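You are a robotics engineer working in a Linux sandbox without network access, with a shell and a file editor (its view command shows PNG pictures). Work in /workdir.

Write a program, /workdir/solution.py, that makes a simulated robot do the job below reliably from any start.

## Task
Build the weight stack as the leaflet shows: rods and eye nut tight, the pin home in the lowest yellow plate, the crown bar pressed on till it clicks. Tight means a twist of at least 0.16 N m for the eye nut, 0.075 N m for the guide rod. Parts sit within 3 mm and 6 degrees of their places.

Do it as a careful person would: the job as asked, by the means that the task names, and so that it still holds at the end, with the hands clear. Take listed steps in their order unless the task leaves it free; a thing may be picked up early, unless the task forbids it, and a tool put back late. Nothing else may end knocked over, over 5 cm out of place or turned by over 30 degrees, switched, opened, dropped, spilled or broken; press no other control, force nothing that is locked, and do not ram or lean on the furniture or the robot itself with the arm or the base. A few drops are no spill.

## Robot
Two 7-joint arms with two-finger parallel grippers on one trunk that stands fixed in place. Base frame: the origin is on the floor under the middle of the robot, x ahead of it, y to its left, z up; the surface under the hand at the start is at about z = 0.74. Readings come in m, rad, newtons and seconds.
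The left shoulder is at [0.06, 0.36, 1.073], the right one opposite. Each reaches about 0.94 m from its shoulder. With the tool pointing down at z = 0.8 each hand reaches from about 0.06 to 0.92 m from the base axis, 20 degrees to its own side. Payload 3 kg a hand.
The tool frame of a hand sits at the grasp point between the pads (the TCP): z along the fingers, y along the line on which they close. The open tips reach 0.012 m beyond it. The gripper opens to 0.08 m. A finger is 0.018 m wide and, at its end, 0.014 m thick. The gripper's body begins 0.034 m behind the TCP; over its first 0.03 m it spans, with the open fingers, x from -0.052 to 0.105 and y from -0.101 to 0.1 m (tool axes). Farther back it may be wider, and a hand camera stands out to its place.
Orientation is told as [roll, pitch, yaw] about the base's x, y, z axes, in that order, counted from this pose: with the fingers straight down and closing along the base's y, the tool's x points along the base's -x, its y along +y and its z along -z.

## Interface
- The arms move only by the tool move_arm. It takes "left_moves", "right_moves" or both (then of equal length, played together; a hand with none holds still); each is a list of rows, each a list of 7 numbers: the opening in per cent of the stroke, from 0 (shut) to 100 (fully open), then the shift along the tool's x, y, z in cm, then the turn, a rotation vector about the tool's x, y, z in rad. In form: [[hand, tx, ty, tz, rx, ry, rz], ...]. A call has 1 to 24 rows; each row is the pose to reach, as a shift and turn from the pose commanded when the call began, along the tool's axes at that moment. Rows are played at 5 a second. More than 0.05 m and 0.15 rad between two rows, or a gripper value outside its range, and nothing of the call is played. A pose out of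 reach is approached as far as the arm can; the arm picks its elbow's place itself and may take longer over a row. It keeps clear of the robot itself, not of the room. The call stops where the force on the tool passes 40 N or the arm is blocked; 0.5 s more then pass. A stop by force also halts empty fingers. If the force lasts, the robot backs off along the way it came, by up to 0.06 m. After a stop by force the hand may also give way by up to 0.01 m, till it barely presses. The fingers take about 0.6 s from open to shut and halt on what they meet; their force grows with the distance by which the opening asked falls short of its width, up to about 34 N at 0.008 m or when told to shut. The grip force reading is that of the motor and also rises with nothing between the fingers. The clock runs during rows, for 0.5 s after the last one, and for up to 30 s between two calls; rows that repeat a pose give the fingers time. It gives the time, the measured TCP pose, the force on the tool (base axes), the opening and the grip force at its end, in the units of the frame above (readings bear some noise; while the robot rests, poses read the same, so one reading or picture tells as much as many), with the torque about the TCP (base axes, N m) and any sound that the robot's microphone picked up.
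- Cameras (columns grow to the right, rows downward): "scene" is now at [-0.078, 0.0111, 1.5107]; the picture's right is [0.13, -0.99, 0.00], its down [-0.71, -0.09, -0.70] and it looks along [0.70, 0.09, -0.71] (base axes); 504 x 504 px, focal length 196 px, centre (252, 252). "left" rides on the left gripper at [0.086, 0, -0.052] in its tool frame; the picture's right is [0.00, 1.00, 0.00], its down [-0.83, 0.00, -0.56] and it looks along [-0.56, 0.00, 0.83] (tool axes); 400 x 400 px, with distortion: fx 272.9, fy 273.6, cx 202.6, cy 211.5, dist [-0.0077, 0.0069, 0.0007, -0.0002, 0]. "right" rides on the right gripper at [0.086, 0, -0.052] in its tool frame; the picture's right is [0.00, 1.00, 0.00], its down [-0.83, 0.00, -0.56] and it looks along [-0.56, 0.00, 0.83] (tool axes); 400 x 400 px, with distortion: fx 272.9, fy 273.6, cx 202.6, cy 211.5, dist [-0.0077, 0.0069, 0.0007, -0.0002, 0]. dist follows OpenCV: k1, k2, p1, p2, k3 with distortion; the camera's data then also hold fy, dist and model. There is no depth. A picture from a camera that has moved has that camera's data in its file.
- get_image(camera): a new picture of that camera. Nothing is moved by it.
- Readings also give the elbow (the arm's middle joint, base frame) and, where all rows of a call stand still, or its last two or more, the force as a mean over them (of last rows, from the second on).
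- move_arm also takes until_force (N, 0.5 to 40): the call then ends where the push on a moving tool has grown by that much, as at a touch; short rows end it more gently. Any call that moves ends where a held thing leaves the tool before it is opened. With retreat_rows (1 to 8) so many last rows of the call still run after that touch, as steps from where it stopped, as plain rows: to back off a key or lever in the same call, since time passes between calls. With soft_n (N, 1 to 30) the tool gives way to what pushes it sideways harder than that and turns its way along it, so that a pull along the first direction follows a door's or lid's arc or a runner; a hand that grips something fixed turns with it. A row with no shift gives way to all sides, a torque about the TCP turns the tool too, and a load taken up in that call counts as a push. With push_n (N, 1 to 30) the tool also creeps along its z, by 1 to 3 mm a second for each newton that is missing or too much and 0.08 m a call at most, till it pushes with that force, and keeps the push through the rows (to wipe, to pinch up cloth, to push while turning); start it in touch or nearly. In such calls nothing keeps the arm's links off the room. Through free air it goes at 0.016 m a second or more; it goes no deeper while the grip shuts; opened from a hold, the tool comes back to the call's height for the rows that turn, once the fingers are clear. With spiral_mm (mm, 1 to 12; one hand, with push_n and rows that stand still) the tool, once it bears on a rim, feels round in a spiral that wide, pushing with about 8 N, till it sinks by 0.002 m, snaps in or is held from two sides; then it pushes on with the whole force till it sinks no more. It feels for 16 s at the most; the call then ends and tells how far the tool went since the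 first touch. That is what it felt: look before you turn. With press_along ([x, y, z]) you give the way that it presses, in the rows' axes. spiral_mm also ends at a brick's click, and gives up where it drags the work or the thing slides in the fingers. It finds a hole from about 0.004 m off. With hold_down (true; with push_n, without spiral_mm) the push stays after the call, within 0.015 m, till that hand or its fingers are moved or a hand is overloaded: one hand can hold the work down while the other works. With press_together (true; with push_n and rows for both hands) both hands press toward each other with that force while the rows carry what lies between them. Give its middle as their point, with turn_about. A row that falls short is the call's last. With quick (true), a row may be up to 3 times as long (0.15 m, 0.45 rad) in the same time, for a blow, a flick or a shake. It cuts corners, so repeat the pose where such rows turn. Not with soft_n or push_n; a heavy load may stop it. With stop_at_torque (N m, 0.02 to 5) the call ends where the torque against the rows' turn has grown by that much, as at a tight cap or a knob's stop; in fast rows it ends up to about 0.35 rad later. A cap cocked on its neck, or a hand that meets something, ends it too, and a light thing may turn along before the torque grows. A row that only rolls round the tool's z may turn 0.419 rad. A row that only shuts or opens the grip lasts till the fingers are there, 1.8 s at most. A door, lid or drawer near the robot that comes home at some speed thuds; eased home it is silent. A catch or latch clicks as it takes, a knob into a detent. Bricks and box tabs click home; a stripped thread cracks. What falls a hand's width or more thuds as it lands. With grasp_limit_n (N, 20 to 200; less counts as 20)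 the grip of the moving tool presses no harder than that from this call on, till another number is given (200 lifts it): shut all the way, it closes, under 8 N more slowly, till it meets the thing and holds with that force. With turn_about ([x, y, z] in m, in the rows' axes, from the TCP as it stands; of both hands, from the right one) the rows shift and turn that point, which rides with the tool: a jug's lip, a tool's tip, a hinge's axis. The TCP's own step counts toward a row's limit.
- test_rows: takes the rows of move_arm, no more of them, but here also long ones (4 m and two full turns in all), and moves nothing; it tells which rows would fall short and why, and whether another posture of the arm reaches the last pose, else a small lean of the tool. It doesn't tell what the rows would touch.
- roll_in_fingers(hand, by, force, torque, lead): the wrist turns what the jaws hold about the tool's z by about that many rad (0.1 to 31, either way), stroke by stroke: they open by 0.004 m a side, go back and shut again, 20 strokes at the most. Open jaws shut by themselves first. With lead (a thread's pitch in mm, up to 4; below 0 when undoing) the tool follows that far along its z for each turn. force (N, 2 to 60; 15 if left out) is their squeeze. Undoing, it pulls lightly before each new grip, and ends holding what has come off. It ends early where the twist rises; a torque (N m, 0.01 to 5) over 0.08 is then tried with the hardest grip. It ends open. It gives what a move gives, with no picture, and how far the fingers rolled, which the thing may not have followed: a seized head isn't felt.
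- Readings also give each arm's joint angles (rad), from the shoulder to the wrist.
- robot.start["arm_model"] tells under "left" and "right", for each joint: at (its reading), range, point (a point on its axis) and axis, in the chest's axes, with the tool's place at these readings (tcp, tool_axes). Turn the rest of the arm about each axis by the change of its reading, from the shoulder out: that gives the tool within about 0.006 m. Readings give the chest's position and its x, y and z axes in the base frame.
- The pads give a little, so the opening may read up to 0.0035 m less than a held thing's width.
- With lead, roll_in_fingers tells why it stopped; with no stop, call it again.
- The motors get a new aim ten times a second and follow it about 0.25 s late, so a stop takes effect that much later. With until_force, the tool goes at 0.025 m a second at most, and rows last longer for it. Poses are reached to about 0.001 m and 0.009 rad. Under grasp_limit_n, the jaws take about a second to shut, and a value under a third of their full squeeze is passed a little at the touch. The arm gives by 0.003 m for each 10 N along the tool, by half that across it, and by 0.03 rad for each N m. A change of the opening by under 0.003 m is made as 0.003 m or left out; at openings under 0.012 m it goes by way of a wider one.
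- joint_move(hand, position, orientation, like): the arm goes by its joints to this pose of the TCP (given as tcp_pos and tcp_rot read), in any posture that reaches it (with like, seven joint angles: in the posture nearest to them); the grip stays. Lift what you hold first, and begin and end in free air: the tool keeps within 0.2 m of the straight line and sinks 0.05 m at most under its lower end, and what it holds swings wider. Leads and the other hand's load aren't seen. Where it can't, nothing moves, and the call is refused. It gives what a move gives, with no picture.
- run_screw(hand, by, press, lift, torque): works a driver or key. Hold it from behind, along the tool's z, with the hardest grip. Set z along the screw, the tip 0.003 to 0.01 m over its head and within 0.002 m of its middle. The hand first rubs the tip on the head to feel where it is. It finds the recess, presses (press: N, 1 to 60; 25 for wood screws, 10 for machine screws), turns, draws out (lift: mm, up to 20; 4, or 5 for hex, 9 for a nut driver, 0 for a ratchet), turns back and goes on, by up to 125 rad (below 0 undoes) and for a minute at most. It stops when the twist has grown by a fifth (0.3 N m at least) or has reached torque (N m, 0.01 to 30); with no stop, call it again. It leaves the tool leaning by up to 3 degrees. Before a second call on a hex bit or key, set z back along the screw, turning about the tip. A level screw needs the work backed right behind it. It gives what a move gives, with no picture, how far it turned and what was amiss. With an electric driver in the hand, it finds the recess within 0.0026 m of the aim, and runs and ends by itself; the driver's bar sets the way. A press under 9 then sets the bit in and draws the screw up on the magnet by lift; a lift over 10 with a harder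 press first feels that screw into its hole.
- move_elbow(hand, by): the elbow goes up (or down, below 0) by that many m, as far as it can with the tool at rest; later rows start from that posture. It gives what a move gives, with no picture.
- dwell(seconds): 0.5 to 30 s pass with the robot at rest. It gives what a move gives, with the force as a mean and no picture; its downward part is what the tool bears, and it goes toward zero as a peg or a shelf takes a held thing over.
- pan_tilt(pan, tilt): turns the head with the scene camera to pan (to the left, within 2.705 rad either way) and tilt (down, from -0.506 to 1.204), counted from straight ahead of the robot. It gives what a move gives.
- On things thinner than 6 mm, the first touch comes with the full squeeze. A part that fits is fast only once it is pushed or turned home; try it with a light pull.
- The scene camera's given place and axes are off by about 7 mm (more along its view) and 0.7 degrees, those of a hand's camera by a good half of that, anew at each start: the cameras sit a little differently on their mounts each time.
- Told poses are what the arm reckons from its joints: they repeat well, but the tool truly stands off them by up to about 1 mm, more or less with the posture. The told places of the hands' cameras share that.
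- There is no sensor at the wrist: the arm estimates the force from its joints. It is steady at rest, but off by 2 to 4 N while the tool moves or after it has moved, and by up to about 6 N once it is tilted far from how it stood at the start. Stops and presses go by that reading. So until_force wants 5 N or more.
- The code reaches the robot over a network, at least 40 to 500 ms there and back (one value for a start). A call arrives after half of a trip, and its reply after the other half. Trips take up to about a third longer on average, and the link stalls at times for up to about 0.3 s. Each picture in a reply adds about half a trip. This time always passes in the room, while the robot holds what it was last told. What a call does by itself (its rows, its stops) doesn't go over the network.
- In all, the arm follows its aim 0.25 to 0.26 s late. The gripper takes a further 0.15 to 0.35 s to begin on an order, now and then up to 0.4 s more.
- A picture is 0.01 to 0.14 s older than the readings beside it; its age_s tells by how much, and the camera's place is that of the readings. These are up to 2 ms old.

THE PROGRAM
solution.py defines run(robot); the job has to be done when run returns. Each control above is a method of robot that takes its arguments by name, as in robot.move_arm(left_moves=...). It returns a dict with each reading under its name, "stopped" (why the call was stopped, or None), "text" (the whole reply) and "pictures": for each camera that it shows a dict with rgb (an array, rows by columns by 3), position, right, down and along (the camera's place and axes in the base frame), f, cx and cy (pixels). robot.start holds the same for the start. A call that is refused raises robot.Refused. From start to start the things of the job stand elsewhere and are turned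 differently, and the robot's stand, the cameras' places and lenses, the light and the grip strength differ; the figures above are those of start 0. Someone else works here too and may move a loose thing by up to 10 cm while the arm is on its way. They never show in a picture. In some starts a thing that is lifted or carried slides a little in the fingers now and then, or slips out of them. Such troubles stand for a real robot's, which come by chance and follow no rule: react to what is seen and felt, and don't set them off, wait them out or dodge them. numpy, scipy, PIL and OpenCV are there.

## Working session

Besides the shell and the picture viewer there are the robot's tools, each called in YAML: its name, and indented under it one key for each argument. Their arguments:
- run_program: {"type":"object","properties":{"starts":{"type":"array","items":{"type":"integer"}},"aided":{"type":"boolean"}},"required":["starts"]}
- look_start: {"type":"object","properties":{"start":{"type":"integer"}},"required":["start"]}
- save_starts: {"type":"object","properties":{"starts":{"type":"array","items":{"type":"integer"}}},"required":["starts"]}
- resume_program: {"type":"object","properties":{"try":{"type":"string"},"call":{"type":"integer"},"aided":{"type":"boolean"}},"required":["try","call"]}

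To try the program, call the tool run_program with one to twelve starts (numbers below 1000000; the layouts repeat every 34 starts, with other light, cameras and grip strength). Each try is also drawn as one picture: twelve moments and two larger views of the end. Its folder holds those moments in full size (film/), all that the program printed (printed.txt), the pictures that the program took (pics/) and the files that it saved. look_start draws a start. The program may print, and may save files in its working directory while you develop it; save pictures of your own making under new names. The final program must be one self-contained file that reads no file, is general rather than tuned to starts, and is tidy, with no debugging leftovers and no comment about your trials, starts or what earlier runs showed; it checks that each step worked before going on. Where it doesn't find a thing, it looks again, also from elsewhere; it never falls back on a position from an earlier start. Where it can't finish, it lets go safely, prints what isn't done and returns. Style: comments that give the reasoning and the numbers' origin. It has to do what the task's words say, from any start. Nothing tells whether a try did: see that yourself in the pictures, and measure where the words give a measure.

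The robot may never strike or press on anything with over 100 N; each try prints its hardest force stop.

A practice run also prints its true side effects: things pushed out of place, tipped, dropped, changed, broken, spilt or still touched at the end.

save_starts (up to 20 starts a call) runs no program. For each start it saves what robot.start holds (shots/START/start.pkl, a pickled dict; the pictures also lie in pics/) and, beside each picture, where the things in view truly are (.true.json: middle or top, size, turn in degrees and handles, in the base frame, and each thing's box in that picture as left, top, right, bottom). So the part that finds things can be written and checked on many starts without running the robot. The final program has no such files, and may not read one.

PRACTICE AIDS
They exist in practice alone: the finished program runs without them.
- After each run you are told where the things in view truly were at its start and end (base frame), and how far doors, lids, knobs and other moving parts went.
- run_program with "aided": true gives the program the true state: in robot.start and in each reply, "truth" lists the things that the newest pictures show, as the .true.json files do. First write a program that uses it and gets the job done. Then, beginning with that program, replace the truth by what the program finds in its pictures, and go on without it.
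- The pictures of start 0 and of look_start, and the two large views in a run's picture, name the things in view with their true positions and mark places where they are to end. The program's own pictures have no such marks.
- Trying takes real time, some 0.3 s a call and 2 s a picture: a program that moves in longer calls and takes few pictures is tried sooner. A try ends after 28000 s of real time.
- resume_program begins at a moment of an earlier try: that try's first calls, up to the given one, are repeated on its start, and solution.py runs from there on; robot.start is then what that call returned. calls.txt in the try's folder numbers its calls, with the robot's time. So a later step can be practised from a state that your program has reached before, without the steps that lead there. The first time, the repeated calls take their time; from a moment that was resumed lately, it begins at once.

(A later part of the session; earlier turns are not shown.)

```bash
cd /workdir; cat src/c_vision.py src/d_kinematics.py
```

```text
# ----------------------------------------------------------------------------------------------
# Pictures, and fitting the drawn edges of a part to them
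# ----------------------------------------------------------------------------------------------
MOUNT = pose((0.0864, 0, -0.0521), rot((-0.4676, -0.4676, 1.5196)))  # a hand's camera in its tool frame


class View:
    """A hand camera's picture and pose; `fix` corrects the told pose for the mount's error."""

    def __init__(self, picture, opening, bias, fix):
        self.rgb = np.ascontiguousarray(picture["rgb"])
        self.img = cv2.GaussianBlur(self.rgb.astype(np.float32), (0, 0), 0.6)
        axes = np.column_stack([picture["right"], picture["down"], picture["along"]])
        self.told = pose(picture["position"] + bias, Rotation.from_matrix(axes).as_matrix())
        self.cam, self.tool = self.told @ fix, self.told @ inv(MOUNT)
        self.opening = opening
        self.wood, self.classes = None, None
        self.f = np.array([picture["f"], picture.get("fy", picture["f"])], float)
        self.c = np.array([picture["cx"], picture["cy"]], float)
        self.dist = np.array(picture.get("dist", np.zeros(5)), float)
        self.size = np.array(self.rgb.shape[1::-1])

    @property
    def eye(self):
        return self.cam[:3, 3]

    def moved(self, tool):
        """The same camera imagined with its hand at another pose."""
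        twin = copy.copy(self)
        twin.cam, twin.tool = tool @ inv(self.tool) @ self.cam, tool
        return twin

    def project(self, points, cam=None):
        cam = self.cam if cam is None else cam
        q = (np.asarray(points, float) - cam[:3, 3]) @ cam[:3, :3]
        depth = np.maximum(q[..., 2], 1e-3)
        x, y = np.clip(q[..., 0] / depth, -3, 3), np.clip(q[..., 1] / depth, -3, 3)
        k1, k2, p1, p2, k3 = self.dist
        r2 = np.minimum(x * x + y * y, 2.0)
        radial = 1 + r2 * (k1 + r2 * (k2 + r2 * k3))
        u = x * radial + 2 * p1 * x * y + p2 * (r2 + 2 * x * x)
        v = y * radial + p1 * (r2 + 2 * y * y) + 2 * p2 * x * y
        return np.stack([u, v], -1) * self.f + self.c

    def inside(self, uv, margin=2):
        return ((uv >= margin) & (uv <= self.size - 1 - margin)).all(-1)

    def sample(self, uv, img=None):
        """Bilinear samples at any array of pixel places."""
        img = self.img if img is None else img
        points = uv.reshape(-1, 2).astype(np.float32)
        rows = np.pad(points, ((0, -len(points) % 256), (0, 0))).reshape(-1, 256, 2)
        out = cv2.remap(img, rows, None, cv2.INTER_LINEAR, borderMode=cv2.BORDER_REPLICATE)
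        return out.reshape(-1, *img.shape[2:])[:len(points)].reshape(uv.shape[:-1] + img.shape[2:])

    def fingers(self):
        return [s.moved(self.tool) for s in finger_solids(self.opening)]

    def sees(self, points, solids=()):
        seen = self.inside(self.project(points), 4)
        seen &= (points - self.eye) @ self.cam[:3, 2] > 0.02
        for solid in self.fingers() + list(solids):
            seen &= ~solid.hides(self.eye, points, 1.5 * MM)
        return seen


def finger_solids(opening):
    """Each finger as its pad and the slanting shank behind it, in the tool's frame."""
    out = []
    for s in (-1, 1):
        out.append(box((0.018, 0.014, 0.021), (0, s * (opening / 2 + 0.007), 0.0015)))
        out.append(box((0.020, 0.024, 0.028), (0, s * (opening / 2 + 0.0155), -0.022)))
    return out


def visible_edges(part, T, view, solids=()):
    edges = part.edges(apply(inv(T), view.eye))
    eye = apply(inv(T), view.eye)
    keep = view.sees(apply(T, edges[:, :3]), solids)
    if len(part.solids) > 1:
        for solid in part.solids:
            keep &= ~solid.hides(eye, edges[:, :3], -0.7 * MM) | (np.abs(solid.distance(edges[:, :3])) < 0.8 * MM)
    return edges[keep]


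def edge_places(view, T, edges):
    """Where the edges fall in the picture, and their unit normals there."""
    uv = view.project(apply(T, edges[:, :3]))
    along = unit(view.project(apply(T, edges[:, :3] + 1e-4 * edges[:, 3:6])) - uv)
    return uv, np.stack([-along[:, 1], along[:, 0]], -1)


def contrast(a, b):
    """Colour difference, relative to the brightness so that shade and sun count alike."""
    return np.linalg.norm(a - b, axis=-1) / np.sqrt((a + b).mean(-1) / 2 + 20) / 11


def find_edges(view, uv, normal, reach):
    """The offset along each normal to the best edge within reach (pixels), and its strength."""
    steps = np.arange(-np.ceil(reach * 2) - 3, np.ceil(reach * 2) + 4) / 2
    along = np.stack([normal[:, 1], -normal[:, 0]], -1)
    at = uv[:, None] + steps[None, :, None] * normal[:, None]
    profile = sum(view.sample(at + k * along[:, None]) for k in (-0.8, 0, 0.8)) / 3
    slope = np.linalg.norm(profile[:, 4:] - profile[:, :-4], axis=-1)
    strength = contrast(profile[:, 4:], profile[:, :-4])[:, 1:-1]
    before, here, after = slope[:, :-2], slope[:, 1:-1], slope[:, 2:]
    offsets = steps[3:-3]
    peak = (here >= before) & (here > after)
    score = peak * np.sqrt(strength) * np.exp(-0.5 * (offsets / reach) ** 2)
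    i, k = np.arange(len(uv)), score.argmax(1)
    bend = np.minimum(before[i, k] - 2 * here[i, k] + after[i, k], -1e-6)
    fine = np.clip(0.25 * (before[i, k] - after[i, k]) / bend, -0.25, 0.25)
    return offsets[k] + fine, strength[i, k] * peak[i, k]


class Match:
    """The edges of one part, found in one picture near where the pose T puts them."""

    def __init__(self, part, T, view, reach, solids=()):
        self.view = view
        self.edges = visible_edges(part, T, view, solids)
        self.count = len(self.edges)
        uv, self.normal = edge_places(view, T, self.edges) if self.count else (np.zeros((0, 2)),) * 2
        offset, strength = find_edges(view, uv, self.normal, reach) if self.count else (np.zeros(0),) * 2
        self.found = uv + offset[:, None] * self.normal
        self.weight = self.edges[:, 6] * np.clip((strength - 0.03) / 0.12, 0, 1)
        self.hits = float((self.edges[:, 6] * (np.abs(offset) < 1.0) * (strength > 0.06)).sum())
        self.total = float(self.edges[:, 6].sum())

    def misfit(self, T, cam=None):
        return ((self.view.project(apply(T, self.edges[:, :3]), cam) - self.found) * self.normal).sum(-1)


def solve(misfit, weight, x, sigma, scale, rounds=3):
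    """Gauss-Newton on pixel misfits with a Cauchy loss; each unknown has a prior 0 +- sigma."""
    x = np.array(x, float)
    for _ in range(rounds):
        r = misfit(x)
        J = np.column_stack([(misfit(x + 1e-5 * e) - r) / 1e-5 for e in np.eye(len(x))])
        w = weight / (1 + (r / scale) ** 2)
        prior = (0.5 / np.asarray(sigma)) ** 2  # an edge is good to about half a pixel
        H = J.T @ (J * w[:, None]) + np.diag(prior)
        x -= np.linalg.solve(H, J.T @ (w * r) + prior * x)
    return x, 0.25 * np.linalg.inv(H)


class Fit:
    """A fitted pose, the share of the part's edges found there, and the spread of the unknowns."""

    def __init__(self, T, share=0.0, count=0, spread=None):
        self.T, self.share, self.count, self.spread = T, share, count, spread


def fit(part, T0, views, sigma, reaches=(6, 4, 2.5, 1.5, 1.5), solids=()):
    """Refine the pose T0 along those of its own six axes whose sigma is not 0."""
    sigma = np.array(sigma, float)
    free = np.flatnonzero(sigma)
    x, spread = np.zeros(len(free)), np.full(6, np.inf)

    def place(x):
        d = np.zeros(6)
        d[free] = x
        return nudge(T0, d)

    def misfit(x):
        T = place(x)
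        return np.concatenate([m.misfit(T) for m in matches])

    for reach in reaches:
        matches = [Match(part, place(x), v, reach, solids) for v in views]
        weight = np.concatenate([m.weight for m in matches] + [[]])
        if len(weight) < 8:
            return Fit(T0, spread=spread)
        x, cov = solve(misfit, weight, x, sigma[free], reach / 3)
    spread = np.zeros(6)
    spread[free] = np.sqrt(np.diag(cov))
    share = sum(m.hits for m in matches) / sum(m.total for m in matches)
    return Fit(place(x), share, len(weight), spread)


def close_fit(part, T0, views, sigma, doubt, solids=()):
    """The same for a part that may be `doubt` off, however large that is in these pictures."""
    pixels = doubt * max(v.f[0] / norm(v.eye - T0[:3, 3]) for v in views)
    return fit(part, T0, views, sigma, [max(1.5, pixels * k) for k in (1, 0.7, 0.45, 0.3, 0.2, 0)], solids)


def best_poses(part, T0, poses, view, solids=()):
    """These poses, all near T0, ranked by how well the part's edges then lie on the picture's."""
    edges = visible_edges(part, T0, view, solids)
    if len(edges) < 8:
        return [T0]
    edges = edges[::max(1, len(edges) // 120)]
    _, normal = edge_places(view, T0, edges)
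    uv = view.project(edges[:, :3] @ poses[:, :3, :3].transpose(0, 2, 1) + poses[:, None, :3, 3])
    strength = contrast(view.sample(uv + 1.5 * normal), view.sample(uv - 1.5 * normal))
    return poses[np.argsort(-(np.sqrt(np.minimum(strength, 0.6)) * view.inside(uv) * edges[:, 6]).sum(1))]


def search(part, T0, view, axes, solids=()):
    """The same for the poses on a grid round T0, given as {axis: offsets}."""
    grid = np.zeros((int(np.prod([len(a) for a in axes.values()])), 6))
    grid[:, list(axes)] = list(itertools.product(*axes.values()))
    poses = np.tile(HERE, (len(grid), 1, 1))
    poses[:, :3, :3], poses[:, :3, 3] = Rotation.from_rotvec(grid[:, 3:]).as_matrix(), grid[:, :3]
    return best_poses(part, T0, T0 @ poses, view, solids)


def span(half, step):
    n = int(np.ceil(half / step))
    return np.arange(-n, n + 1) * step


def calibrate(views, base):
    """The error of a hand camera's mount, and the base plate's pose, from views of it all round.

    A wrong mount moves the plate differently in each view, which tells the two apart.
    """
    near = {0: span(0.014, 1.5 * MM), 1: span(0.014, 1.5 * MM)}
    for view in views:
        view.cam = view.told
    alone = [fit(BASE, search(BASE, base, v, near)[0], [v], [0.01] * 3 + [0.02] * 3) for v in views]
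    good = [(v, f.T) for v, f in zip(views, alone) if f.share > 0.5]
    if len(good) < 4:
        return None

    def place(x):
        return nudge(base, (*x[6:9], 0, 0, x[9]))

    def disagreement(x):
        gaps = [inv(place(x)) @ nudge(v.told, x[:6]) @ inv(v.told) @ T - HERE for v, T in good]
        return np.concatenate([(gap[:3] * (100, 100, 100, 1000)).ravel() for gap in gaps])

    def misfit(x):
        return np.concatenate([m.misfit(place(x), nudge(m.view.told, x[:6])) for m in matches])

    sigma = [0.01] * 8 + [0.3 * MM, 0.03]  # the table's height is known
    x, _ = solve(disagreement, np.ones(12 * len(good)), np.zeros(10), sigma, 1.0, 8)
    for reach in (4, 3, 2, 1.5, 1.5):
        for view in views:
            view.cam = nudge(view.told, x[:6])
        matches = [Match(BASE, place(x), v, reach) for v in views]
        x, _ = solve(misfit, np.concatenate([m.weight for m in matches]), x, sigma, reach / 3)
    return nudge(HERE, x[:6]), Fit(place(x), sum(m.hits for m in matches) / sum(m.total for m in matches))
# ----------------------------------------------------------------------------------------------
# A model of each arm, to foresee reach, joint limits and where the links will be
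# ----------------------------------------------------------------------------------------------
def cross(a, b):
    return np.array([a[1] * b[2] - a[2] * b[1], a[2] * b[0] - a[0] * b[2], a[0] * b[1] - a[1] * b[0]])


class Chain:
    def __init__(self, start, side):
        model = start["arm_model"][side]
        chest = pose(start["chest position"], np.array(start["chest axes"]).T)
        self.q0 = np.array(model["at"])
        self.low, self.high = np.array(model["range"]).T
        self.points = apply(chest, model["point"])
        self.axes = unit(np.array(model["axis"]) @ chest[:3, :3].T)
        axes = Rotation.from_matrix(np.array(model["tool_axes"]).T).as_matrix()
        self.tool = chest @ pose(model["tcp"], axes)
        self.sign = 1 if side == "left" else -1

    def forward(self, q):
        """The tool's pose, and a point on each joint's axis with that axis."""
        R, t = np.eye(3), np.zeros(3)
        points, axes = np.empty((7, 3)), np.empty((7, 3))
        for i in range(7):
            points[i], axes[i] = R @ self.points[i] + t, R @ self.axes[i]
            R = R @ rot(self.axes[i] * (q[i] - self.q0[i]))
            t = points[i] - R @ self.points[i]
        return pose(t, R) @ self.tool, points, axes

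    def inverse(self, T, seed, rounds=25):
        """The joint angles near `seed` that reach T, elbow up as the robot keeps it, or None."""
        q = np.array(seed, float)
        low, high = self.low + JOINT_MARGIN, self.high - JOINT_MARGIN
        low[3], low[5] = STRETCHED, min(WRIST_BENT, q[5])
        for _ in range(rounds):
            now, points, axes = self.forward(q)
            error = np.concatenate([T[:3, 3] - now[:3, 3], 0.3 * rotvec(T[:3, :3] @ now[:3, :3].T)])
            lever = now[:3, 3] - points
            J = np.vstack([np.cross(axes, lever).T, 0.3 * axes.T])
            # A seventh, weak equation keeps the elbow in the upright plane through shoulder and wrist.
            aside = unit(cross(EZ, points[4] - points[1]))
            swing = np.zeros(7)
            swing[:3] = np.cross(axes[:3], points[3] - points[:3]) @ aside
            J = np.vstack([J, 0.03 * swing])
            off = (points[3] - points[1]) @ aside
            if norm(error) < 0.5 * MM and abs(off) < 0.02:
                break
            step = np.linalg.solve(J.T @ J + 2e-5 * np.eye(7), J.T @ np.append(error, -0.03 * off))
            q = np.clip(q + step * min(1, 0.5 / max(np.abs(step).max(), 1e-9)), low, high)
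        return q if norm(error) < 1.0 * MM else None

    def stretch(self, T):
        """How far out the wrist is at T, as a share of the most that the arm can do."""
        return norm(T[:3, 3] - 0.207 * T[:3, 2] - self.points[1]) / 0.805

    def seeds(self, T, twists):
        """Rough postures for T, one for each twist of the forearm."""
        to = T[:3, 3] - 0.207 * T[:3, 2] - self.points[1]
        for twist in twists:
            far = np.hypot(to[0], to[1])
            q = np.array([-self.sign * np.arctan2(to[1], to[0]), 2.4 * (far - 0.48), 0,
                          np.clip(2.3 - 2.8 * (far - 0.48), 1.0, 2.8), twist, 0.9, 0])
            now, _, axes = self.forward(q)
            x = T[:3, 0] - now[:3, 2] * (now[:3, 2] @ T[:3, 0])
            roll = np.arctan2(cross(now[:3, 0], x) @ axes[6], now[:3, 0] @ x)
            middle = (self.low[6] + self.high[6]) / 2
            q[6] = np.clip(middle + wrap(roll - middle), self.low[6] + 0.2, self.high[6] - 0.2)
            yield q

    def postures(self, T, twists=(0,)):
        found = [self.inverse(T, seed) for seed in self.seeds(T, twists)] if self.stretch(T) < 1 else []
        return [q for q in found if q is not None]

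    def capsules(self, q):
        """The links as rows (end, end, radius, wanted clearance), and the tool's pose."""
        T, points, axes = self.forward(q)
        shoulder, elbow, wrist = points[1], points[3], points[4]
        back = axes[4] * np.sign(axes[4] @ (elbow - wrist))
        inner = -self.sign * axes[5]  # the forearm's side plate stands out toward the other arm
        p, z = T[:3, 3], T[:3, 2]
        rows = [(shoulder, elbow, 0.075, 0.03),
                (elbow, wrist + 0.25 * back, 0.07, 0.03),
                (wrist + 0.30 * back, wrist + 0.13 * back, 0.06, 0.02),
                (wrist + 0.2 * back + 0.035 * inner, wrist + 0.08 * inner, 0.052, 0.018),
                (wrist, p - 0.207 * z, 0.055, 0.012),
                (p - 0.245 * z, p - 0.135 * z, 0.047, 0.008),
                (apply(T, (0.03, 0, -0.085)), apply(T, (0.08, 0, -0.06)), 0.008, 0.006)]
        return np.array([[*a, *b, r, c] for a, b, r, c in rows]), T


JOINT_MARGIN = 0.08
STRETCHED = 0.56  # the elbow's angle below which the robot lets rows fall short (0.46), with a margin
WRIST_BENT = 0.15  # with the wrist straighter than this, the robot may pass over to another posture


@functools.lru_cache(16)
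def hand_boxes(opening):
    """The gripper as rows (middle, half size, wanted clearance) in the tool's frame."""
    rows = [(0, 0, -0.092, 0.029, 0.103, 0.058, 0.006),  # body
            (-0.040, 0, -0.061, 0.012, 0.018, 0.018, 0.005),  # the small box on its back
            (0.086, 0, -0.0525, 0.019, 0.016, 0.0185, 0.006)]  # camera
    for s in (-1, 1):
        rows += [(0, s * (opening / 2 + 0.007), 0.0015, 0.009, 0.007, 0.0105, 0.002),
                 (0, s * (opening / 2 + 0.016), -0.0215, 0.0105, 0.011, 0.0125, 0.002)]
    return np.array(rows)


CORNERS = np.array(list(itertools.product((-1, 1), repeat=3)))


def segment_gaps(points, a, b):
    d, along = points - a, b - a
    t = np.clip((d * along).sum(-1) / (along * along).sum(-1), 0, 1)
    return np.linalg.norm(d - t[..., None] * along, axis=-1)


def box_gaps(points, boxes):
    d = np.abs(points[:, None] - boxes[:, :3]) - boxes[:, 3:6]
    return np.linalg.norm(np.maximum(d, 0), axis=-1) + np.minimum(d.max(-1), 0)


def cloud(solids, step=0.006):
    """Rows (point, radius) that stand for the solids' surfaces."""
    out = [np.zeros((0, 4))]
    for solid in solids:
        half, radius = solid.half, 0.0
        if solid.round and half[2] > half[0]:
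            radius, n = half[0], int(2 * half[2] / step) + 2
            points = np.linspace(-1, 1, n)[:, None] * (half[2] - 0.7 * radius) * EZ
        else:
            axes = [np.linspace(-h, h, int(np.ceil(2 * h / step)) + 1) for h in half]
            points = np.stack(np.meshgrid(*axes), -1).reshape(-1, 3)
            points = points[(np.abs(points) > half - 1e-6).any(1)]
            if solid.round:
                points[:, :2] *= np.minimum(1, half[0] / np.hypot(points[:, 0], points[:, 1]).clip(1e-9))[:, None]
        out.append(np.column_stack([apply(solid.T, points), np.full(len(points), radius)]))
    return np.vstack(out)
```

```bash
cd /workdir; cat src/e_arm.py src/f_motion.py
```

```text
# ----------------------------------------------------------------------------------------------
# The arms
# ----------------------------------------------------------------------------------------------
STROKE = 0.08


def between(A, B, t):
    return pose(A[:3, 3] + t * (B[:3, 3] - A[:3, 3]), A[:3, :3] @ rot(t * rotvec(inv(A) @ B)))


def ramp(A, B, step, angle=0.14):
    """Poses from A (left out) to B, no more than step and angle apart."""
    n = max(1, int(np.ceil(max(norm(B[:3, 3] - A[:3, 3]) / step, norm(rotvec(inv(A) @ B)) / angle))))
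    return [between(A, B, k / n) for k in range(1, n + 1)]


def apart(A, B):
    """One number for how far two poses differ; a radian counts as 0.1 m."""
    return norm(A[:3, 3] - B[:3, 3]) + 0.1 * norm(rotvec(inv(A) @ B))


class Trouble(Exception):
    """A move did not go as planned; the step is begun again."""


class Arm:
    def __init__(self, robot, side):
        self.robot, self.side = robot, side
        self.sign = 1 if side == "left" else -1
        self.chain = Chain(robot.start, side)
        self.fix = HERE  # corrects the camera's mount
        self.bias = np.zeros(3)  # brings this arm's reckoning into line with the other's
        self.wood = None
        self.grip = STROKE  # the opening asked for
        self.thing, self.held = None, None  # what the hand holds, and its pose in the tool's frame
        self.way_out = None  # in a tight place: the pose to which the hand can back out straight
        self.clicked = False
        self.failures = []  # poses at which, or on the way to which, there was trouble
        self.knocks = []  # those of them where it was a stop by force; these are never forgiven
        # High up before its own shoulder a hand is out of the way of everything.
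        self.home = tool_pose((0.38, self.sign * 0.42, 1.08))
        self.home_posture = self.chain.postures(self.home)[0]
        self.mate = None  # the other arm, imagined at its home
        self.read(robot.start)
        self.aim = self.T  # the pose commanded last: rows count from it

    @property
    def load(self):
        return [s.moved(self.held) for s in self.thing.bulk] if self.thing else []

    def read(self, reply):
        key = self.side + "_"
        roll, pitch, yaw = reply[key + "tcp_rot"]
        self.T = tool_pose(reply[key + "tcp_pos"] + self.bias, yaw, pitch, roll)
        self.q = np.array(reply[key + "joint angles"])
        self.opening, self.squeeze = reply[key + "gripper_width"], reply[key + "grasp_force"]
        self.force, self.torque = np.array(reply[key + "force"]), np.array(reply[key + "wrist_torque"])
        self.text = reply["text"]
        self.clicked |= "snap" in self.text or "click" in self.text
        return reply

    def call(self, control, **arguments):
        try:
            return self.read(control(**arguments))
        except self.robot.Refused as refusal:
            raise Trouble(f"{self.side} arm: {refusal}") from None

    def rows(self, poses):
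        percent = float(np.clip(self.grip / STROKE * 100, 0, 100))
        steps = [inv(self.aim) @ P for P in poses]
        return [[percent, *map(float, D[:3, 3] * 100), *map(float, rotvec(D))] for D in steps]

    def play(self, poses, **options):
        """Play poses as rows. False if a touch or twist that was asked for ended them."""
        feeling = {"until_force", "stop_at_torque", "spiral_mm"} & set(options)
        while poses:
            n = 1
            while n < min(24, len(poses)) and norm(rotvec(inv(self.aim) @ poses[n])) < 3.0:
                n += 1
            stopped = self.call(self.robot.move_arm, **{self.side + "_moves": self.rows(poses[:n])}, **options)["stopped"]
            played, poses = [self.aim] + poses[:n], poses[n:]
            short = "out of reach" in self.text
            if "on the row's line" in self.text:
                line_ = [between(A, B, t) for A, B in zip(played, played[1:]) for t in np.linspace(0, 1, 12)]
                self.aim = min(line_, key=lambda P: apart(P, self.T))
            elif stopped or short or "push_n" in options or "soft_n" in options:
                self.aim = self.T
            else:
                self.aim = played[-1]
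            if (short and apart(self.T, played[-1]) > 0.004) or "left the tool" in self.text or (stopped and not feeling):
                raise Trouble(f"{self.side} arm: {stopped or 'a pose was out of reach'}")
            if stopped:
                return False
        return True

    def go(self, target, step=0.045, hold=1, **options):
        return self.play(ramp(self.aim, target, step) + [target] * hold, **options)

    def by(self, d, step=0.02, hold=0, **options):
        return self.go(pose(d) @ self.aim, step, hold, **options)

    def feel(self, target, force=8, step=0.005):
        """Move slowly to target. False if the tool met something on the way."""
        return self.go(target, step, until_force=force)

    def settle(self, target, within=0.3 * MM, point=(0, 0, 0)):
        """Joint friction leaves the tool up to 1 mm short: aim beyond by what that point of it misses."""
        self.go(target, 0.015, hold=2)
        for _ in range(3):
            missing = apply(target, point) - apply(self.T, point)
            if norm(missing) < within:
                return
            self.by(0.8 * missing, hold=2)

    def jaws(self, opening):
        self.grip = opening
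        try:
            self.play([self.aim] * 2)
        except Trouble:  # the jolt of the jaws' first touch can end the call early
            LOG("jaws stopped", self.side, self.opening, self.squeeze, self.force)
            self.play([self.aim] * 2)

    def take(self, thing, squeeze=0.0):
        """Shut the jaws on the thing; they bring its middle onto their own."""
        self.jaws(squeeze)
        for _ in range(3):
            if self.opening < squeeze - MM:  # the jaws go by steps of 3 mm at least, and have made one too many
                self.jaws(squeeze + 0.01)
                self.jaws(squeeze)
        self.thing, self.held = thing, inv(self.T) @ thing.T
        self.held[1, 3] = 0

    def release(self, opening):
        if self.thing:
            self.thing.T = self.T @ self.held
        self.thing = None
        self.jaws(opening)

    def leave(self, to=None, **options):
        """Back out without turning. False if a touch that was asked for ended that."""
        self.way_out = self.way_out if to is None else to
        if self.way_out is not None and self.by(self.way_out[:3, 3] - self.aim[:3, 3], **options):
            self.way_out = None
        return self.way_out is None

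    def roll(self, by, torque):
        """Screw in what is between the jaws (the threads are M8, pitch 1.25 mm). True once it is that tight."""
        self.call(self.robot.roll_in_fingers, hand=self.side, by=float(by), force=30, torque=torque, lead=1.25)
        self.aim, self.grip = self.T, self.opening
        return "rose to the torque" in self.text

    def swing_home(self):
        """Go home by the joints. That also brings back the posture for which the ways are planned."""
        LOG("swing home", self.side, self.q - self.home_posture)
        self.call(self.robot.joint_move, hand=self.side, position=(self.home[:3, 3] - self.bias).tolist(),
                  orientation=[0.0, 0.0, 0.0], like=self.home_posture.tolist())
        LOG("   swung", self.q - self.home_posture, (self.T - self.home)[:3, 3])
        self.aim = self.T

    def shuns(self, T):
        """Where the arm has met something that it did not foresee, it does not go again."""
        return any(apart(T, P) < 0.008 for P in self.failures + self.knocks)

    @contextlib.contextmanager
    def trying(self, T):
        """Trouble in this block is blamed on the pose T, unless it is a part that slips."""
        try:
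            yield
        except Trouble:
            if "left the tool" not in self.text:
                (self.knocks if "passed its limit" in self.text else self.failures).append(T)
            raise

    def look(self):
        picture = self.robot.get_image(camera=self.side)["pictures"][self.side]
        view = View(picture, self.opening, self.bias, self.fix)
        view.wood = self.wood
        return view

    def solids(self):
        return [box(2 * b[3:6], b[:3]).moved(self.T) for b in hand_boxes(self.opening)]

    def holds(self):
        # The pads give, so the opening reads up to 3.5 mm short. A nut held a little askew reads more.
        widths = {"head": (0.036, 0.014, 0.012), "nut": (0.006, 0.008, 0.0205, 0.022)}.get(self.thing.kind, [KINDS[self.thing.kind].width])
        return self.squeeze > 1 and any(-0.0037 < self.opening - w < 0.002 for w in widths)

    def holds_upright(self):
        """Whether the part hangs from the hand as it is to stand in the stack."""
        return self.held[2, 2] < -0.7

    def check_hold(self):
        if not self.holds():
            LOG("bad hold", self.thing.kind, self.side, self.opening, self.squeeze, self.T[:3, 3])
            raise Trouble(f"the {self.side} hand does not hold the {self.thing.kind} as it should")

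    def bare(self, q=None):
        """The same arm imagined without its load, and in another posture if one is given."""
        twin = copy.copy(self)
        twin.thing = None
        if q is not None:
            twin.q, twin.T = q, self.chain.forward(q)[0]
        return twin

    def points(self):
        """The arm as an obstacle to the other one."""
        balls = [np.append(c[:3] + t * (c[3:6] - c[:3]), c[6])
                 for c in self.chain.capsules(self.q)[0] for t in np.linspace(0, 1, 8)]
        return np.vstack(balls + [cloud(self.solids() + [s.moved(self.T) for s in self.load], 0.012)])
# ----------------------------------------------------------------------------------------------
# What is where, and ways through it
# ----------------------------------------------------------------------------------------------
TABLE = 0.74


class Thing:
    def __init__(self, kind, part, T):
        self.kind, self.part, self.T = kind, part, T
        self.bulk = getattr(part, "bulk", part.solids)
        self.skin = cloud(self.bulk, {"clutter": 0.012, "wall": 0.04}.get(kind, 0.006))
        self.resting = T  # how it lay when it was last picked up
        self.laid = []  # where it has been laid aside
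        self.entered = False  # in its hole or on its rods, so that it can be let go
        self.built = False  # finished, and seen in its place
        self.lost = None  # where it left the hand, as long as it has not been seen again
        self.share = 0.0  # how well the pictures showed it when it was found

    def at(self, T):
        """The same thing imagined at another pose."""
        twin = copy.copy(self)
        twin.T = T
        return twin

    @property
    def p(self):
        return self.T[:3, 3]

    @property
    def top(self):
        return self.points()[:, 2].max()

    @property
    def standing(self):
        """Whether a rod or the head plate offers its top to a hand."""
        return self.part in (ROD, HEAD) and self.T[2, 2] > 0.3

    @property
    def upended(self):
        """Whether a part has come to stand on an edge or end."""
        return abs(self.T[2, 2]) < 0.6 if self.part in (PLATE, CROWN, BUFFER, PIN) else self.standing and self.T[2, 2] < 0.9

    @property
    def askew(self):
        """Whether a part lies in any other way than flat on the table."""
        if self.part is NUT:
            return self.p[2] > TABLE + 0.016
        return self.part in (ROD, HEAD) or self.T[2, 2] < 0.998 or abs(self.p[2] - TABLE - KINDS[self.kind].height) > 0.003

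    def solids(self):
        return [s.moved(self.T) for s in self.part.solids]

    def points(self):
        return np.column_stack([apply(self.T, self.skin[:, :3]), self.skin[:, 3]])


class Space:
    """The obstacles as one arm meets them, with its present opening and load.

    A clearance is by how much the arm keeps more than the wanted distance from them.
    """

    def __init__(self, arm, things, opening=None, load=()):
        self.chain = arm.chain
        self.opening = arm.opening if opening is None else opening
        self.load, self.floor = load, TABLE
        points = np.vstack([np.zeros((0, 4))] + [t.points() for t in things])
        self.points = points[points[:, 2] > TABLE + 2 * MM]
        # Sorted into cubes of 30 mm, only the points near a link need be looked at.
        cubes = np.floor(self.points[:, :3] / 0.03)
        _, first, self.cube = np.unique(cubes @ (1, 300, 90000), return_index=True, return_inverse=True)
        self.middles, self.radii = (cubes[first] + 0.5) * 0.03, np.full(len(first), 0.026)
        np.maximum.at(self.radii, self.cube, 0.026 + self.points[:, 3])

    def wider(self, margin):
        """The same space with everything in it that much thicker."""
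        twin = copy.copy(self)
        twin.points, twin.radii, twin.floor = self.points + (0, 0, 0, margin), self.radii + margin, TABLE + margin
        return twin

    def near(self, gaps):
        """The points of those cubes whose middles have such gaps to a thing that they may touch it."""
        close = gaps < self.radii
        return self.points[close[self.cube]] if close.any() else self.points[:0]

    def hand(self, T):
        boxes, back = hand_boxes(self.opening), inv(T)
        lowest = T[2, 3] + boxes[:, :3] @ T[2, :3] - boxes[:, 3:6] @ np.abs(T[2, :3])
        least = (lowest - self.floor - np.where(boxes[:, 6] > 0.002, boxes[:, 6], 0)).min()
        middles = apply(back, self.middles)
        gaps = np.linalg.norm(middles - (0, 0, -0.07), axis=1) - 0.15
        gaps[gaps < self.radii] = box_gaps(middles[gaps < self.radii], boxes).min(1) - 0.006
        near = self.near(gaps)
        least = (box_gaps(apply(back, near[:, :3]), boxes) - boxes[:, 6] - near[:, 3:]).min(initial=least)
        for solid in self.load:
            near, placed = self.near(solid.distance(middles) - 0.008), solid.moved(T)
            least = min(least, placed.T[2, 3] - solid.half @ np.abs(placed.T[2, :3]) - self.floor - 0.008)
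            least = (placed.distance(near[:, :3]) - near[:, 3] - 0.008).min(initial=least)
        return min(float(least), 0.001)

    def clearance(self, q):
        capsules, T = self.chain.capsules(q)
        a, b, need = capsules[:, :3], capsules[:, 3:6], capsules[:, 6] + capsules[:, 7]
        least = min(self.hand(T), (np.minimum(a[:, 2], b[:, 2]) - need - self.floor).min())
        for k, gaps in enumerate((segment_gaps(self.middles[:, None], a, b) - need).T):
            near = self.near(gaps)
            if len(near):
                least = min(least, (segment_gaps(near[:, :3], a[k], b[k]) - near[:, 3]).min() - need[k])
        return float(least)

    def straight(self, q, target, least=0.0):
        """The posture at the end of a straight move to target, if the arm gets there clear."""
        for T in ramp(self.chain.forward(q)[0], target, 0.02):
            q = self.chain.inverse(T, q)
            if q is None or self.clearance(q) < least:
                return None
        return q

    def sweep(self, a, b, ends, regain):
        """Poses on the way from posture a to b with all joints turning evenly, if it is clear.

        The clearances `ends` will do at a and b. Away from them they must grow by `regain` of the way.
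        """
        A, B = self.chain.forward(a)[0], self.chain.forward(b)[0]
        n, gain = int(max(norm(A[:3, 3] - B[:3, 3]) / 0.015, np.abs(a - b).max() / 0.1)) + 1, regain * apart(A, B)
        order = np.array(sorted(range(1, n + 1), key=lambda k: -(k & -k))) / n  # coarse first, to fail early
        if any(self.clearance(a + (b - a) * t) < min(0, ends[0] + gain * t, ends[1] + gain * (1 - t)) for t in order):
            return None
        return [self.chain.forward(a + (b - a) * k / n)[0] for k in range(1, n + 1)]

    def raised(self, q, z):
        """The posture lifted to the height z, drawn in where the arm's length asks for it."""
        T = self.chain.forward(q)[0]
        if T[2, 3] >= z:
            return q
        inward = unit((self.chain.points[1] - T[:3, 3]) * (1, 1, 0))
        for drawn in (0, 0.03, 0.07, 0.12):
            up = self.chain.inverse(pose((z - T[2, 3]) * EZ + drawn * inward) @ T, q)
            if up is not None:
                return up
        return None

    def route(self, a, b):
        """The legs of a way from posture a to b, each a list of poses: direct, else over the things in between."""
        # The ends may be a little tight. With more leeway than 9 mm, a way could lead right through a thin part.
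        start, end = (np.clip(self.clearance(q) - 0.001, TABLE - self.floor - 0.009, 0) for q in (a, b))
        for z in (0, 0.86, 0.94, 1.05, 1.13, 1.26):
            up, down = self.raised(a, z), self.raised(b, z)
            if up is None or down is None:
                continue
            across = self.sweep(up, down, (start * (up is a), end * (down is b)), 0.25)
            if across is None:
                continue
            first = [] if up is a else self.sweep(a, up, (start, 0), 0)
            last = [] if down is b else self.sweep(down, b, (0, end), 0)
            if first is not None and last is not None:
                return [leg for leg in (first, across, last) if leg]
        return None

    def rows(self, arm, q, T):
        """Rows that take the arm to the posture q at the pose T, or None.

        The arm lags a quarter of a second behind its aim and so cuts corners. It therefore halts
        at each, and takes a roomy way if there is one; along a narrow one it goes slowly.
        """
        narrow = self.route(arm.q, q)
        if narrow is None:
            return None
        for margin, step in ((0.025, 0.045), (0.01, 0.032), (0, 0.017)):
            legs = self.wider(margin).route(arm.q, q) if margin else narrow
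            if legs:
                break
        rows, legs[-1][-1] = [arm.aim], T
        for leg in legs:
            rows += thinned(rows[-1], leg, step) + leg[-1:]
        return rows[1:]


def thinned(start, poses, step):
    """As few of the poses as keep each row within that step, and within 3 rad for each metre of it.

    Down among the things on the table a row is 20 mm at most, so that a knock on something unseen stays light.
    """
    out = [start]
    for T, ahead in zip(poses, poses[1:] + [None]):
        most = step if T[2, 3] > TABLE + 0.17 else min(step, 0.02)
        if ahead is None or norm(ahead[:3, 3] - out[-1][:3, 3]) > most or norm(rotvec(inv(out[-1]) @ ahead)) > 3 * step:
            out += ramp(out[-1], T, most + 0.002, 3 * step + 0.005)
    return out[1:]
```

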